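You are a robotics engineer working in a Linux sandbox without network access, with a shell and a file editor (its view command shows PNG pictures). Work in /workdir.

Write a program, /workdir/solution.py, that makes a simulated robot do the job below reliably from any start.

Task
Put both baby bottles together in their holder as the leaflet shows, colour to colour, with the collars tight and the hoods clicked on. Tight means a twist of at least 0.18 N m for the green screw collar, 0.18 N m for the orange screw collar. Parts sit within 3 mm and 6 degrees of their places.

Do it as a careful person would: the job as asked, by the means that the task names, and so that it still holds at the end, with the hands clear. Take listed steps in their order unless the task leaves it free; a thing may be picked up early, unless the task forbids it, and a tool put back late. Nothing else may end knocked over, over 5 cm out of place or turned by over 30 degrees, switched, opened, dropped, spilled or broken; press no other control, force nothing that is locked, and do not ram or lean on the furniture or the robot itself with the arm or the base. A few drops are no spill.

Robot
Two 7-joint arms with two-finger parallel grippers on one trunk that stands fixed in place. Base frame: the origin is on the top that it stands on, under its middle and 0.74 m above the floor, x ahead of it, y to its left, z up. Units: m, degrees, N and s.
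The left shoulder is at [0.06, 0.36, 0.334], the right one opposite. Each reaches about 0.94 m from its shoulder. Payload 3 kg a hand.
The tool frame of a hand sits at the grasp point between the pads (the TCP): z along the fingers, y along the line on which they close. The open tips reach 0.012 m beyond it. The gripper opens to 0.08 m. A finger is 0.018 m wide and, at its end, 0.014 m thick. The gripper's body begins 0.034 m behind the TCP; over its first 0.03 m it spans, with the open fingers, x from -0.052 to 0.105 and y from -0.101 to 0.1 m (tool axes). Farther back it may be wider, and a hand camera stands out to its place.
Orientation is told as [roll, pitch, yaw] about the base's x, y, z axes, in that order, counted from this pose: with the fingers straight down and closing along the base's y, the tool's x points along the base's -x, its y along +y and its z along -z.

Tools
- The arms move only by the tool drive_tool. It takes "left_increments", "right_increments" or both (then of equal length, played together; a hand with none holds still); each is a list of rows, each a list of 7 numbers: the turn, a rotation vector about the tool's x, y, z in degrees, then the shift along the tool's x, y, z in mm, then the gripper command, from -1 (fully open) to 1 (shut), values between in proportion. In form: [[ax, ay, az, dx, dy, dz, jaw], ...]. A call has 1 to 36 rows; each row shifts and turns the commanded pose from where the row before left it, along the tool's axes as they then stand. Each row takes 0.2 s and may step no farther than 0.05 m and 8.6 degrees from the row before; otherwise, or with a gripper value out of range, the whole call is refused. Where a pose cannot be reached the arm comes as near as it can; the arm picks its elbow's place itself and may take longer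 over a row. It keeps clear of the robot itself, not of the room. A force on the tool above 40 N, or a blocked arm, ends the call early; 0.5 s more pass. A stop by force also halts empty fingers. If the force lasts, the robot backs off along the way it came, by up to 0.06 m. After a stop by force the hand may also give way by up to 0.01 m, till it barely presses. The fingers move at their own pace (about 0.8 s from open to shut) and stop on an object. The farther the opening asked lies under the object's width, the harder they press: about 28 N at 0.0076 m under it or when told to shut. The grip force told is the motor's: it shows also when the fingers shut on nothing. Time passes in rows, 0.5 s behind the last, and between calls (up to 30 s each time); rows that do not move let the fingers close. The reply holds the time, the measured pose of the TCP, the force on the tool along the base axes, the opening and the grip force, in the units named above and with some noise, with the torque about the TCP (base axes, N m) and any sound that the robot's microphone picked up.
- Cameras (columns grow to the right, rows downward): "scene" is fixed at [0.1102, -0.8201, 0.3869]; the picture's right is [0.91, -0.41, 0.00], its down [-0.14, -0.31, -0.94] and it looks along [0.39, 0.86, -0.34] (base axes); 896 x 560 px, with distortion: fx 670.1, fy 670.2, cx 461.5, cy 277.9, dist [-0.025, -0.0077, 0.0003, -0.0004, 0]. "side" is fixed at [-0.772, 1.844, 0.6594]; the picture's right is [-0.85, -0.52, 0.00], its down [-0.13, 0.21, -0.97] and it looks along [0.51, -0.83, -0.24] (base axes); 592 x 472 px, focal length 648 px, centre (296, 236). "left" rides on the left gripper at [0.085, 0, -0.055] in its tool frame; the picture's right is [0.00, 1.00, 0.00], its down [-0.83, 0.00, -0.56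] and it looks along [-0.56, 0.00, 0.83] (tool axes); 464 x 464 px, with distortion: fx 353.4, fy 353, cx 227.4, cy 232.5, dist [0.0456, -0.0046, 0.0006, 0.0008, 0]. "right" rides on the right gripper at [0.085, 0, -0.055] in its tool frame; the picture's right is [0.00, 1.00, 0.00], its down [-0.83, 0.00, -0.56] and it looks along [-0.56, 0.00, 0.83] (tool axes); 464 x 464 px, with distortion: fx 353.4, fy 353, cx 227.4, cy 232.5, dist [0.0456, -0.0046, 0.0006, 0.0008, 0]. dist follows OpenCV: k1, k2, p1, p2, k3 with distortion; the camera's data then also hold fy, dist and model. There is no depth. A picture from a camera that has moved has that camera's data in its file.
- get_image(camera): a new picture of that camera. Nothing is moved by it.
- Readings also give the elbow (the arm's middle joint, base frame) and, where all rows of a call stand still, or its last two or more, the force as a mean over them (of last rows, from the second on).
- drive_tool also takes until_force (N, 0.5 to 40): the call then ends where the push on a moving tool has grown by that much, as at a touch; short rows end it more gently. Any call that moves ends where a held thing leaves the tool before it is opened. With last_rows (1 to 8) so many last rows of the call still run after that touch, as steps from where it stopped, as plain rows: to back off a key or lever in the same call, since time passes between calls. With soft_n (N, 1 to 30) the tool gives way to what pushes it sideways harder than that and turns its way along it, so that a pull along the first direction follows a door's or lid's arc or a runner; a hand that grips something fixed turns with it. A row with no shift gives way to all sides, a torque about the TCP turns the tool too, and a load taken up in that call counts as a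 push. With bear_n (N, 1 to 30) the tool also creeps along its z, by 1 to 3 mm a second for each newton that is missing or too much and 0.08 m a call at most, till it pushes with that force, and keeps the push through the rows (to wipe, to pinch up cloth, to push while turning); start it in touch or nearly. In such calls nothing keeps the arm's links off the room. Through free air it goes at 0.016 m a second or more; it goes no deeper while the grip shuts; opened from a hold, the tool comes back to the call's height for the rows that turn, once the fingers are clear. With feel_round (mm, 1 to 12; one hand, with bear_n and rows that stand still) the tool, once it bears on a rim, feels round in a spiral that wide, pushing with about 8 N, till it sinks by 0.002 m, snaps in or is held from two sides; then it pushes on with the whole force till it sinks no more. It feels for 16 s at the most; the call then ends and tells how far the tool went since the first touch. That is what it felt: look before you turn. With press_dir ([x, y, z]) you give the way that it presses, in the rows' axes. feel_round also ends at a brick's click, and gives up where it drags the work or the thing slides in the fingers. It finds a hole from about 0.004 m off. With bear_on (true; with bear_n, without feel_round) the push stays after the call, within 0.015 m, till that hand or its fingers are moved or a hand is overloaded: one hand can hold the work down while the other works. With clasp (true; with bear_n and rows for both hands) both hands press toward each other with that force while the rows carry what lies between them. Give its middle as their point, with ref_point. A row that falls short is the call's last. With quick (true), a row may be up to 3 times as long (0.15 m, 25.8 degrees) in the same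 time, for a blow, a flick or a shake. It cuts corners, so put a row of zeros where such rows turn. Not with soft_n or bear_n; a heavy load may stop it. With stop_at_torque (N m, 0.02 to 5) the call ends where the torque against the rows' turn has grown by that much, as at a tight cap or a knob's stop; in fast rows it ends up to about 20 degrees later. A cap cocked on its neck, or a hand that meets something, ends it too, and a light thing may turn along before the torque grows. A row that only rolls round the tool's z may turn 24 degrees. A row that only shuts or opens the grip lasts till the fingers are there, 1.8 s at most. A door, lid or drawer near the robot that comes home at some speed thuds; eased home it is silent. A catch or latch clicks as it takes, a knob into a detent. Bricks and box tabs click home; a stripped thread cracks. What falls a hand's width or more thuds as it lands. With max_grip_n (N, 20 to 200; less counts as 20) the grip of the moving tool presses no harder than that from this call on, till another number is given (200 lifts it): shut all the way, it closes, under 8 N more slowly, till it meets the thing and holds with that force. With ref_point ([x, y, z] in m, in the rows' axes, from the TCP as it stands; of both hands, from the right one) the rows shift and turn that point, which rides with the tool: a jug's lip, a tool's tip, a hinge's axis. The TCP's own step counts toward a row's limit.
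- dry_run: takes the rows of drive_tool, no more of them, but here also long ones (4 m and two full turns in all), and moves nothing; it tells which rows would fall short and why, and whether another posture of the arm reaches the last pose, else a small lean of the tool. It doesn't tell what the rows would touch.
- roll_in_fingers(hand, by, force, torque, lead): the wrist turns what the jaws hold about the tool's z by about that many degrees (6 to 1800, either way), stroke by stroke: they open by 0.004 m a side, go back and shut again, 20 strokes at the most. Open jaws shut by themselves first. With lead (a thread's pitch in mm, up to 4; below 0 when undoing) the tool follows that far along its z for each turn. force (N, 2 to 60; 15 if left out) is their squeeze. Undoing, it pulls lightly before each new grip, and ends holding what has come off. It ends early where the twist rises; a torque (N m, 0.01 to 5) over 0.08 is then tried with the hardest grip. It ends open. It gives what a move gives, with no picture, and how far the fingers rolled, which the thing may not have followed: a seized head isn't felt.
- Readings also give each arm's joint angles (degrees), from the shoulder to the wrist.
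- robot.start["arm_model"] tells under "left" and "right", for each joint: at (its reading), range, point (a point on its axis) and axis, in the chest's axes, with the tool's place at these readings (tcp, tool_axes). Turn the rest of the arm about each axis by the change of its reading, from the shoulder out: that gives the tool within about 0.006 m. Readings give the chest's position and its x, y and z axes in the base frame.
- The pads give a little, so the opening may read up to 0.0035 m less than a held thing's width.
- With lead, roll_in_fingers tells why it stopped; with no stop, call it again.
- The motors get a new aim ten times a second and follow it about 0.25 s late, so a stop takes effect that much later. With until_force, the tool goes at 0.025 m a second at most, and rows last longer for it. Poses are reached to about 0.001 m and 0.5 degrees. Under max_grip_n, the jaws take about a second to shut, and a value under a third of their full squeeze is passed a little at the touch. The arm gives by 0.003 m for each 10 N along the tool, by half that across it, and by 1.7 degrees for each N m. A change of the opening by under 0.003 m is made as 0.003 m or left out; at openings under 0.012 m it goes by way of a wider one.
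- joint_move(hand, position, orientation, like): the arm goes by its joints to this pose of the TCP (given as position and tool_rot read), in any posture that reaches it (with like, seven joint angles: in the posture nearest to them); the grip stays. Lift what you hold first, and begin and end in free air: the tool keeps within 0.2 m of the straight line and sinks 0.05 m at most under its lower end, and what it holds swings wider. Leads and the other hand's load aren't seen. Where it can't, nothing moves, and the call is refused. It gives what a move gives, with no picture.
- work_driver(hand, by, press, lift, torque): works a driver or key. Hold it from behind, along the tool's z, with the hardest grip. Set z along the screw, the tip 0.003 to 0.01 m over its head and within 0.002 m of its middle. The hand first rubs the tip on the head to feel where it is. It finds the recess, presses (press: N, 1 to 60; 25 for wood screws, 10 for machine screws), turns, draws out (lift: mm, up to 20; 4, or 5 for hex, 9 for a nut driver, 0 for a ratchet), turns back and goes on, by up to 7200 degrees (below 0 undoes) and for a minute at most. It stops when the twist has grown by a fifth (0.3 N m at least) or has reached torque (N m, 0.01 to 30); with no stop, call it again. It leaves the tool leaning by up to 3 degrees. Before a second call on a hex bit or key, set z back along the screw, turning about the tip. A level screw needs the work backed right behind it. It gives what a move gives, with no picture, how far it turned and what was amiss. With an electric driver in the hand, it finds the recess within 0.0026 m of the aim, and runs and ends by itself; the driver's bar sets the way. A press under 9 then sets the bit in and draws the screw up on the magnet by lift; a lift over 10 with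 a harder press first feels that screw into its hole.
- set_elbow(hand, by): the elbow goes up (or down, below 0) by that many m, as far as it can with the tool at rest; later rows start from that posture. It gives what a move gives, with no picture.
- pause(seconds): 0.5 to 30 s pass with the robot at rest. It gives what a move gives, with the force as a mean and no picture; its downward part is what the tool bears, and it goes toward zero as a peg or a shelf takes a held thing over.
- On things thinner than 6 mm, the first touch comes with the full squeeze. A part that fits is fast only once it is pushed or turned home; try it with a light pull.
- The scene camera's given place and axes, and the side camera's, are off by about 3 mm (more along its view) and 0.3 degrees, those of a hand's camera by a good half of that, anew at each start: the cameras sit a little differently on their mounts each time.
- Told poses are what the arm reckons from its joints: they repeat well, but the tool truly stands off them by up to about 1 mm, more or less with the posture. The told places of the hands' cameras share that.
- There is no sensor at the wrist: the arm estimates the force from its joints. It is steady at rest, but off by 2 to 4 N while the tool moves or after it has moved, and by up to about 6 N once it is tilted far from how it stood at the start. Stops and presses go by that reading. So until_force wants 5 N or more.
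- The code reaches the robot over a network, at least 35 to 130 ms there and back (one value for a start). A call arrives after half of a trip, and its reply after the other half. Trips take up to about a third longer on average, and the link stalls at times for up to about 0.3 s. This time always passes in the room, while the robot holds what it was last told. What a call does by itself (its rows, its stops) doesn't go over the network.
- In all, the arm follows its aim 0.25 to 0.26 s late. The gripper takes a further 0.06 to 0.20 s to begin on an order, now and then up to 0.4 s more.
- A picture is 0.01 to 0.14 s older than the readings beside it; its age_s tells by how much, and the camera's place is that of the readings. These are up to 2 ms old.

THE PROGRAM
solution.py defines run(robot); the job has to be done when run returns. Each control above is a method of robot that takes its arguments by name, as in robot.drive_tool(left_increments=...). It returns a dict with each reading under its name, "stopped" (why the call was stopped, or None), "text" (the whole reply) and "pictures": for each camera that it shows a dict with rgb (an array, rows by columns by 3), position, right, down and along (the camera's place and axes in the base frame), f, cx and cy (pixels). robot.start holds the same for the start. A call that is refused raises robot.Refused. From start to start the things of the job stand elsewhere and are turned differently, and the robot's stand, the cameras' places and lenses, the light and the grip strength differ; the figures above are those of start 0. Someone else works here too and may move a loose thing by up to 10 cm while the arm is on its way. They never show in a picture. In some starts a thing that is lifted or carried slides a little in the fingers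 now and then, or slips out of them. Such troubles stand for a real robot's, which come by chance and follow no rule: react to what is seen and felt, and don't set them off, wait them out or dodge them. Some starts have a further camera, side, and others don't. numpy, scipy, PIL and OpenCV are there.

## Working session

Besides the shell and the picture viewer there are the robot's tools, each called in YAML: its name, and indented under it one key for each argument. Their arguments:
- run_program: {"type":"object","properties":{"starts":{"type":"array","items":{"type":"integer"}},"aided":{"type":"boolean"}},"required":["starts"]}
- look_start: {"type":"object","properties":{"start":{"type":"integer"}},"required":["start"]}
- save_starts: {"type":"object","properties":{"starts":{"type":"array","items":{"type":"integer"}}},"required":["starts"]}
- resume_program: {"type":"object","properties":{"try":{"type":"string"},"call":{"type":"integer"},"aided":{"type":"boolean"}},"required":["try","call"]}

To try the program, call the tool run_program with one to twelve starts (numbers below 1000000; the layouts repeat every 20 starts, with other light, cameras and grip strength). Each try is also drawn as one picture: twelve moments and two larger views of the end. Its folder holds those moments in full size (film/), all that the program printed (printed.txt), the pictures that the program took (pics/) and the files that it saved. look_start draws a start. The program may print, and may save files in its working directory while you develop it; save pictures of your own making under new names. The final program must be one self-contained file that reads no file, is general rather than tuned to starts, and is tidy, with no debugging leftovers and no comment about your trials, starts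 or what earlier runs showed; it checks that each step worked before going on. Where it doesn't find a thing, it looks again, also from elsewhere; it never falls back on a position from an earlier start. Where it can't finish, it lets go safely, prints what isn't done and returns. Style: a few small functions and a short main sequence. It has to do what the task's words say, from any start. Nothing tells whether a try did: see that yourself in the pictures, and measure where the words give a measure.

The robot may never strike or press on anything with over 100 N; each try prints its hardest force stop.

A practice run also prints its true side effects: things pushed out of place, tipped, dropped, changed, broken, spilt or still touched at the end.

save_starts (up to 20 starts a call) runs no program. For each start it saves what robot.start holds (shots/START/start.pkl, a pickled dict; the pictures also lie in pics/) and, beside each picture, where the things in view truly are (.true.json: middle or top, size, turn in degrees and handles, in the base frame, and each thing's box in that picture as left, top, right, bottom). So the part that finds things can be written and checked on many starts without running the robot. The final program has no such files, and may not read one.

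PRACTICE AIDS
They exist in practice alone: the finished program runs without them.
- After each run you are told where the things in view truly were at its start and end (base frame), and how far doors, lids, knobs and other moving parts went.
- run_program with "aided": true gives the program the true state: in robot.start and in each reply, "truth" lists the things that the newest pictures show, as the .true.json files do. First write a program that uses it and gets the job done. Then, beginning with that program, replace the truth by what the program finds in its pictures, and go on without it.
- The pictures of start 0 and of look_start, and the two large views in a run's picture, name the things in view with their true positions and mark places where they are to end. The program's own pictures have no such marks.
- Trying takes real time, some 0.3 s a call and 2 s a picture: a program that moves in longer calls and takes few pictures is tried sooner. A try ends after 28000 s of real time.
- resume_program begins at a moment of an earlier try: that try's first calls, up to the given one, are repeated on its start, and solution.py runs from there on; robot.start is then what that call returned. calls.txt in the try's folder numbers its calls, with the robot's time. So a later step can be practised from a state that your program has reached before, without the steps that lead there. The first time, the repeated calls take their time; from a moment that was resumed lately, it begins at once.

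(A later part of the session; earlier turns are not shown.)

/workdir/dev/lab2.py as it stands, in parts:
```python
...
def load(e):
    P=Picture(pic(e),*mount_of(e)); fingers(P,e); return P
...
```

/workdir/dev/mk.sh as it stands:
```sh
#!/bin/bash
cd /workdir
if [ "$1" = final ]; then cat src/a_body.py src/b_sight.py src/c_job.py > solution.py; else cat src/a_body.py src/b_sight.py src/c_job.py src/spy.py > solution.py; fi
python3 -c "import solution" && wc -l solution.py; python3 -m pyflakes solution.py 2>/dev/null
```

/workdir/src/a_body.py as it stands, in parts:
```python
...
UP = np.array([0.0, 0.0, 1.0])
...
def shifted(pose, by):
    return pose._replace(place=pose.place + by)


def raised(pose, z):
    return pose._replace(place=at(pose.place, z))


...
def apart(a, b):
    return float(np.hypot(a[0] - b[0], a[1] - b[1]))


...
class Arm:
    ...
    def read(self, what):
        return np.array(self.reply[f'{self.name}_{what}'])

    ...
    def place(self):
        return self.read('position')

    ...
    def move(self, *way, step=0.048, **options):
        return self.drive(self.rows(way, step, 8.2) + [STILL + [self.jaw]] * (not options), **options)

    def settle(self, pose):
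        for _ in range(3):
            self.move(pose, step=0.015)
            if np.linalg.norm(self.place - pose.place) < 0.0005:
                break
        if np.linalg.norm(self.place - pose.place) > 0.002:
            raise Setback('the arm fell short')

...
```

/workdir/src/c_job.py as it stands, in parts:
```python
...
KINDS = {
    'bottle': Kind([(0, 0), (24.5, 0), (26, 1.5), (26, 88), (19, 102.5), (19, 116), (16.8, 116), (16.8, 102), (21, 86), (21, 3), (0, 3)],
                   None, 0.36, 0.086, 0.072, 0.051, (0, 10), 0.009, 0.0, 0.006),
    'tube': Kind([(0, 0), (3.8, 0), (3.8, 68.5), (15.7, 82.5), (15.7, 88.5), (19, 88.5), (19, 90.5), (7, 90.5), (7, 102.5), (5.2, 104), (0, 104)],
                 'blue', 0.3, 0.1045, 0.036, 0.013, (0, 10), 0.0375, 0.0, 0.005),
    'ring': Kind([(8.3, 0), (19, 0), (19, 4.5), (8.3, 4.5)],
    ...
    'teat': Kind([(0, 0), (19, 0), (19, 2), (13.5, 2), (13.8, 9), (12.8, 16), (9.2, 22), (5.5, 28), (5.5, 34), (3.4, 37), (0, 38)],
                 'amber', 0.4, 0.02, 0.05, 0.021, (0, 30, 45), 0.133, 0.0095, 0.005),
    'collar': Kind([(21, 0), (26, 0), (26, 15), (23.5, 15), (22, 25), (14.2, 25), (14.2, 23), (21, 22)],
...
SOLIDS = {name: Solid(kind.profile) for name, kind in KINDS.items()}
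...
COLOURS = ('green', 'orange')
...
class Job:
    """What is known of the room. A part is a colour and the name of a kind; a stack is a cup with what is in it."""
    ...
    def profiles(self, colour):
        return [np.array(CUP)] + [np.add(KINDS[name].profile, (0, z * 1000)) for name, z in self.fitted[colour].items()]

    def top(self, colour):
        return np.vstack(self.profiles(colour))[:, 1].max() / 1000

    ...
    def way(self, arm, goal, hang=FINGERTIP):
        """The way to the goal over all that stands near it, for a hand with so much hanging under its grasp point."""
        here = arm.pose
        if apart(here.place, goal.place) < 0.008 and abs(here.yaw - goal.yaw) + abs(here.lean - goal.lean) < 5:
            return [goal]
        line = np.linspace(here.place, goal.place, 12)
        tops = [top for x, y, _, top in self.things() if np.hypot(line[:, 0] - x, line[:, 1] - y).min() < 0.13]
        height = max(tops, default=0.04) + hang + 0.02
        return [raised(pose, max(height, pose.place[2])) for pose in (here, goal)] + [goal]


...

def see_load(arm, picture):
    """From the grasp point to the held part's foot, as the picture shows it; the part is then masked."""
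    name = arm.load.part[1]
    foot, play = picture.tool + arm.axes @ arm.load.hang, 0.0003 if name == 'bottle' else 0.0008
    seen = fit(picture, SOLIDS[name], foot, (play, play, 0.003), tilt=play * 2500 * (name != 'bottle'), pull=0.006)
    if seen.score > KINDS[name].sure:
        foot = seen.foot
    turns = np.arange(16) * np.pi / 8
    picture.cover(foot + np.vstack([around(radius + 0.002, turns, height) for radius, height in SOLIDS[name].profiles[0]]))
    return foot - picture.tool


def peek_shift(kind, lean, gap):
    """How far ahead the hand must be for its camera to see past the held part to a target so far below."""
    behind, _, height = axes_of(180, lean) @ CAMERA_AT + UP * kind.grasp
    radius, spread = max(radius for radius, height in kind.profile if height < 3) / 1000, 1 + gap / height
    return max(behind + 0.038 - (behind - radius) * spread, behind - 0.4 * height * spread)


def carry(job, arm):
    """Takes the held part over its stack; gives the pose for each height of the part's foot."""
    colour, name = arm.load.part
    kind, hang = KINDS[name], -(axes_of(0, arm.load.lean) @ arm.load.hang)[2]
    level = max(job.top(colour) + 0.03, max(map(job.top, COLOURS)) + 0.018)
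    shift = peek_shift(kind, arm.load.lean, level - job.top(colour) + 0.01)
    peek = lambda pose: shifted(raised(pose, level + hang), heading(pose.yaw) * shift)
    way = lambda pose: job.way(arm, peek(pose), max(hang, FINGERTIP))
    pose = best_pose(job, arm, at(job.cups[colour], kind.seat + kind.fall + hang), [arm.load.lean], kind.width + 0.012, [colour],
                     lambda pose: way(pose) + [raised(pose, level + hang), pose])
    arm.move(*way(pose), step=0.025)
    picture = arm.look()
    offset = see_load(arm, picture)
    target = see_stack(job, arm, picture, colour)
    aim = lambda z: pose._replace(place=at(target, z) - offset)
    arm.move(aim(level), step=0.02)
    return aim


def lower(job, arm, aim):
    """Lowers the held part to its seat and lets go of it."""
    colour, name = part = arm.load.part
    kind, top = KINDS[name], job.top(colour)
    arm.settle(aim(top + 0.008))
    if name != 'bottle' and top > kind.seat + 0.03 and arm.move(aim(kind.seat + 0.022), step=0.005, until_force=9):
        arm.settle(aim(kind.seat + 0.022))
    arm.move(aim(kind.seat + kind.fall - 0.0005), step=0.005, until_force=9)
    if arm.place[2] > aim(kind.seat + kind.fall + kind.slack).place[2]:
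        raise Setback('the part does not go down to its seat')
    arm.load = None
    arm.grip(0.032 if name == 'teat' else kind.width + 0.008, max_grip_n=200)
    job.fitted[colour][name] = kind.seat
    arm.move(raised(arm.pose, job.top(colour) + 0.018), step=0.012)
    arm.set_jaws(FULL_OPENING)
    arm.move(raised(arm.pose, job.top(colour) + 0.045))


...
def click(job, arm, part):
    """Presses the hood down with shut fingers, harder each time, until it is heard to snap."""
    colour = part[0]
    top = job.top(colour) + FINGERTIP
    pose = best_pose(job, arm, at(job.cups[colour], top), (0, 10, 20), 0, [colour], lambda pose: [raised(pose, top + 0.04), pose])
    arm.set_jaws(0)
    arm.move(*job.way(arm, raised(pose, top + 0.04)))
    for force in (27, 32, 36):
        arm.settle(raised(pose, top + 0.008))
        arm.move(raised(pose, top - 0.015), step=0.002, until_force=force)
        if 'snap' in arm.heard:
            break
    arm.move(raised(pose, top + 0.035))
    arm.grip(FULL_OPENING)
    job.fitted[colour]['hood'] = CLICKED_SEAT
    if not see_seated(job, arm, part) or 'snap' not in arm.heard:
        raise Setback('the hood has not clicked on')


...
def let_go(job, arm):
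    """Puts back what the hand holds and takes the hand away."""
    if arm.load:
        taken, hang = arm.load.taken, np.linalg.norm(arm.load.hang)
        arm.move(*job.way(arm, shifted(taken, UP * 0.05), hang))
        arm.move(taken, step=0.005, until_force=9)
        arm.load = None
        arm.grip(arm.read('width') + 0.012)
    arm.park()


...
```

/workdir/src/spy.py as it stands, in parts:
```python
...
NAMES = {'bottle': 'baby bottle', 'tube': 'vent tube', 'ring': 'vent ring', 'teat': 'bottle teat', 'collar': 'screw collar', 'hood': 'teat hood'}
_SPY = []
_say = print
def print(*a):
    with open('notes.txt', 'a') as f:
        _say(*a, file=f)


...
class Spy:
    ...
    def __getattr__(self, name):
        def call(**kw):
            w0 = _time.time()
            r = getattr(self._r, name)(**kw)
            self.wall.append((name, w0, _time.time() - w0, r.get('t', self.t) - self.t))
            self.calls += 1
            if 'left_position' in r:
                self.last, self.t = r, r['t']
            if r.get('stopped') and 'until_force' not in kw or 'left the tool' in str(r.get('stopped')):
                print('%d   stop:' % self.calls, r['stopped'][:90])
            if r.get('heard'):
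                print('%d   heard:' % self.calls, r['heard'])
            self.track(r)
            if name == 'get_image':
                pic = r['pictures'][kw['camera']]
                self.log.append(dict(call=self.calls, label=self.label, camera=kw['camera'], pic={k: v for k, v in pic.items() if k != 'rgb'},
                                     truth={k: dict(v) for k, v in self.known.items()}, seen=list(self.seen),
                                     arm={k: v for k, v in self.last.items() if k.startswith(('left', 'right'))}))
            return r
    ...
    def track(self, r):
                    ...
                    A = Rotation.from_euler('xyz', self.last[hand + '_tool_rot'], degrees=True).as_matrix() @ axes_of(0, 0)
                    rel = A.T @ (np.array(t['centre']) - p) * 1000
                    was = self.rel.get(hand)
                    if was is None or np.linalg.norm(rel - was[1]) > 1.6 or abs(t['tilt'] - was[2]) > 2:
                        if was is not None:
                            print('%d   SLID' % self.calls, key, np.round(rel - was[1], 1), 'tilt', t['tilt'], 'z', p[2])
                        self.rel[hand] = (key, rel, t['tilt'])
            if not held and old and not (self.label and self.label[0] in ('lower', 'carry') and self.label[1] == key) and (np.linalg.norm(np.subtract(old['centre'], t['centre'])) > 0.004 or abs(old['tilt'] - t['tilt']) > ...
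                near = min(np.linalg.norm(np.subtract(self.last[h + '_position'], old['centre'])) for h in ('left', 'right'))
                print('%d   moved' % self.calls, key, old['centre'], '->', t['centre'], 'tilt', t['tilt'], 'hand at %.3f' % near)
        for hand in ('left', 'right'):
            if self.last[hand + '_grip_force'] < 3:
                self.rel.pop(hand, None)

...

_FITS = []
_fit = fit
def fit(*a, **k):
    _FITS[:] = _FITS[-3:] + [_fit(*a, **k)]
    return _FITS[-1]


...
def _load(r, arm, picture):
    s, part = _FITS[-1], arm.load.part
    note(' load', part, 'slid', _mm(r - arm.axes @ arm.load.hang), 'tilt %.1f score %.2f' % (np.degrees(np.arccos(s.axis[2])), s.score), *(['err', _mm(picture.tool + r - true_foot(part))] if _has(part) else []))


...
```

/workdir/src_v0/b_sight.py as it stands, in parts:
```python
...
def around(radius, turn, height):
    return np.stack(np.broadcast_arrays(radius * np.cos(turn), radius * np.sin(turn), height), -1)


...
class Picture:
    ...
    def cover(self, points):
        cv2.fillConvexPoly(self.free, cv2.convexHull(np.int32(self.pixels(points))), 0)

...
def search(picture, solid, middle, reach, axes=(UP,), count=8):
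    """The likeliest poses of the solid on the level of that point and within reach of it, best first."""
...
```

```bash
cd /workdir; python3 - <<'E'
p='src/c_job.py'; s=open(p).read()
old=s[s.index("def see_load"):s.index("def peek_shift")]
new='''def see_load(arm, picture):
    """From the grasp point to the held part's foot, which may have slid down; the part is then masked."""
    name = arm.load.part[1]
    foot, play = picture.tool + arm.axes @ arm.load.hang, 0.0003 if name == 'bottle' else 0.0008
    fits = [fit(picture, SOLIDS[name], foot - UP * slide, (play, play, 0.0025), tilt=play * 2500 * (name != 'bottle'), pull=0.006)
            for slide in np.arange(0, 0.001 if name in ('bottle', 'teat') else 0.02, 0.004)]
    seen = max(fits, key=lambda seen: seen.score - 0.04 * (seen is not fits[0]))
    if seen.score > KINDS[name].sure * 0.9:
        foot = seen.foot
    turns = np.arange(16) * np.pi / 8
    picture.cover(foot + np.vstack([around(radius + 0.002, turns, height) for radius, height in SOLIDS[name].profiles[0]]))
    return foot - picture.tool


'''
s=s.replace(old,new)
s=s.replace("None, 0.36, 0.086, 0.072, 0.051, (0, 10), 0.009, 0.0, 0.006)","None, 0.36, 0.086, 0.072, 0.051, (0, 10), 0.009, 0.0, 0.02)")
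s=s.replace("0.0375, 0.0, 0.005)","0.0375, 0.0, 0.014)").replace("0.133, 0.0095, 0.005)","0.133, 0.0095, 0.012)")
s=s.replace("level = max(job.top(colour) + 0.03, max(map(job.top, COLOURS)) + 0.018)","level = max(job.top(colour) + 0.03, max(map(job.top, COLOURS)) + 0.023)")
s=s.replace("height = max(tops, default=0.04) + hang + 0.02","height = max(tops, default=0.04) + hang + 0.025")
s=s.replace("    if arm.place[2] > aim(kind.seat + kind.fall + kind.slack).place[2]:","    if arm.place[2] > aim(kind.seat + kind.fall + kind.slack).place[2] and 'snap' not in arm.heard:")
s=s.replace("""        arm.move(*job.way(arm, shifted(taken, UP * 0.05), hang))
        arm.move(taken, step=0.005, until_force=9)""","""        arm.move(*job.way(arm, taken, hang)[:-1], until_force=15)
        arm.move(taken, step=0.005, until_force=9)""")
s=s.replace("""    for force in (27, 32, 36):
        arm.settle(raised(pose, top + 0.008))
        arm.move(raised(pose, top - 0.015), step=0.002, until_force=force)
        if 'snap' in arm.heard:
            break
""","""    for force in (27, 32, 36):
        arm.settle(raised(pose, top + 0.008))
        arm.move(raised(pose, top - 0.015), step=0.002, until_force=force)
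        if 'snap' in arm.heard:
            break
""")
open(p,'w').write(s)
p='src/spy.py'; s=open(p).read()
s=s.replace("                near = min(np.linalg","                self.moves = getattr(self, 'moves', 0) + 1\n                near = min(np.linalg")
s=s.replace("                print('%d   moved'","                if self.moves < 25 and not (self.label and self.label[0] == 'tighten' and t['tilt'] < 7 and apart(old['centre'], t['centre']) < 0.015): print('%d   moved'")
s=s.replace("self.log.append(dict(call=self.calls,","arm = _JOB[0].arms[kw['camera'] == 'right'] if _JOB and kw['camera'] != 'scene' else None\n                self.log.append(dict(**(dict(mount=arm.mount, white=arm.white, load=tuple(arm.load[:3]) if arm.load else None, cups=dict(_JOB[0].cups), loose=dict(_JOB[0].loose), fitted={c: dict(v) for c, v in _JOB[0].fitted.items()}) if arm else {}), call=self.calls,")
s=s.replace("_SPY = []","_SPY, _JOB = [], []")
s=s.replace("_FITS = []","_init = Job.__init__\nJob.__init__ = lambda self, robot: (_JOB.append(self), _init(self, robot))[1]\n_FITS = []")
s=s.replace("s, part = _FITS[-1], arm.load.part","s, part = max(_FITS[-(1 if arm.load.part[1] in ('bottle', 'teat') else 5):], key=lambda s: s.score), arm.load.part")
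s=s.replace("_FITS[:] = _FITS[-3:]","_FITS[:] = _FITS[-6:]")
open(p,'w').write(s)
E
dev/mk.sh; cat > dev/sum.sh <<'E'
#!/bin/bash
for d in /workdir/runs/$1_start*; do s=${d##*start}; grep -E "SLID|moved|!!|stop|Stopped|found again|Error" $d/notes.txt | python3 -c "
import sys,re
n=0
for l in sys.stdin:
    m=re.search(r'SLID .* \[(.*?)\]',l)
    if m and sum(float(x)**2 for x in m[1].split())<2.6**2: continue
    n+=1
    if n<=${2:-8}: print('$s:',l.rstrip()[:150].replace(\"'\",''))
"; grep END $d/notes.txt | python3 -c "
import sys
bad=[(l.split()[1],)+p for l in sys.stdin for p in eval(l[l.index('['):]) if p[1]>4 or abs(p[2])>1 or p[3]>1]
print('$s END',bad or 'ok')"; done
E
chmod +x dev/sum.sh
```

```text
1141 solution.py
```

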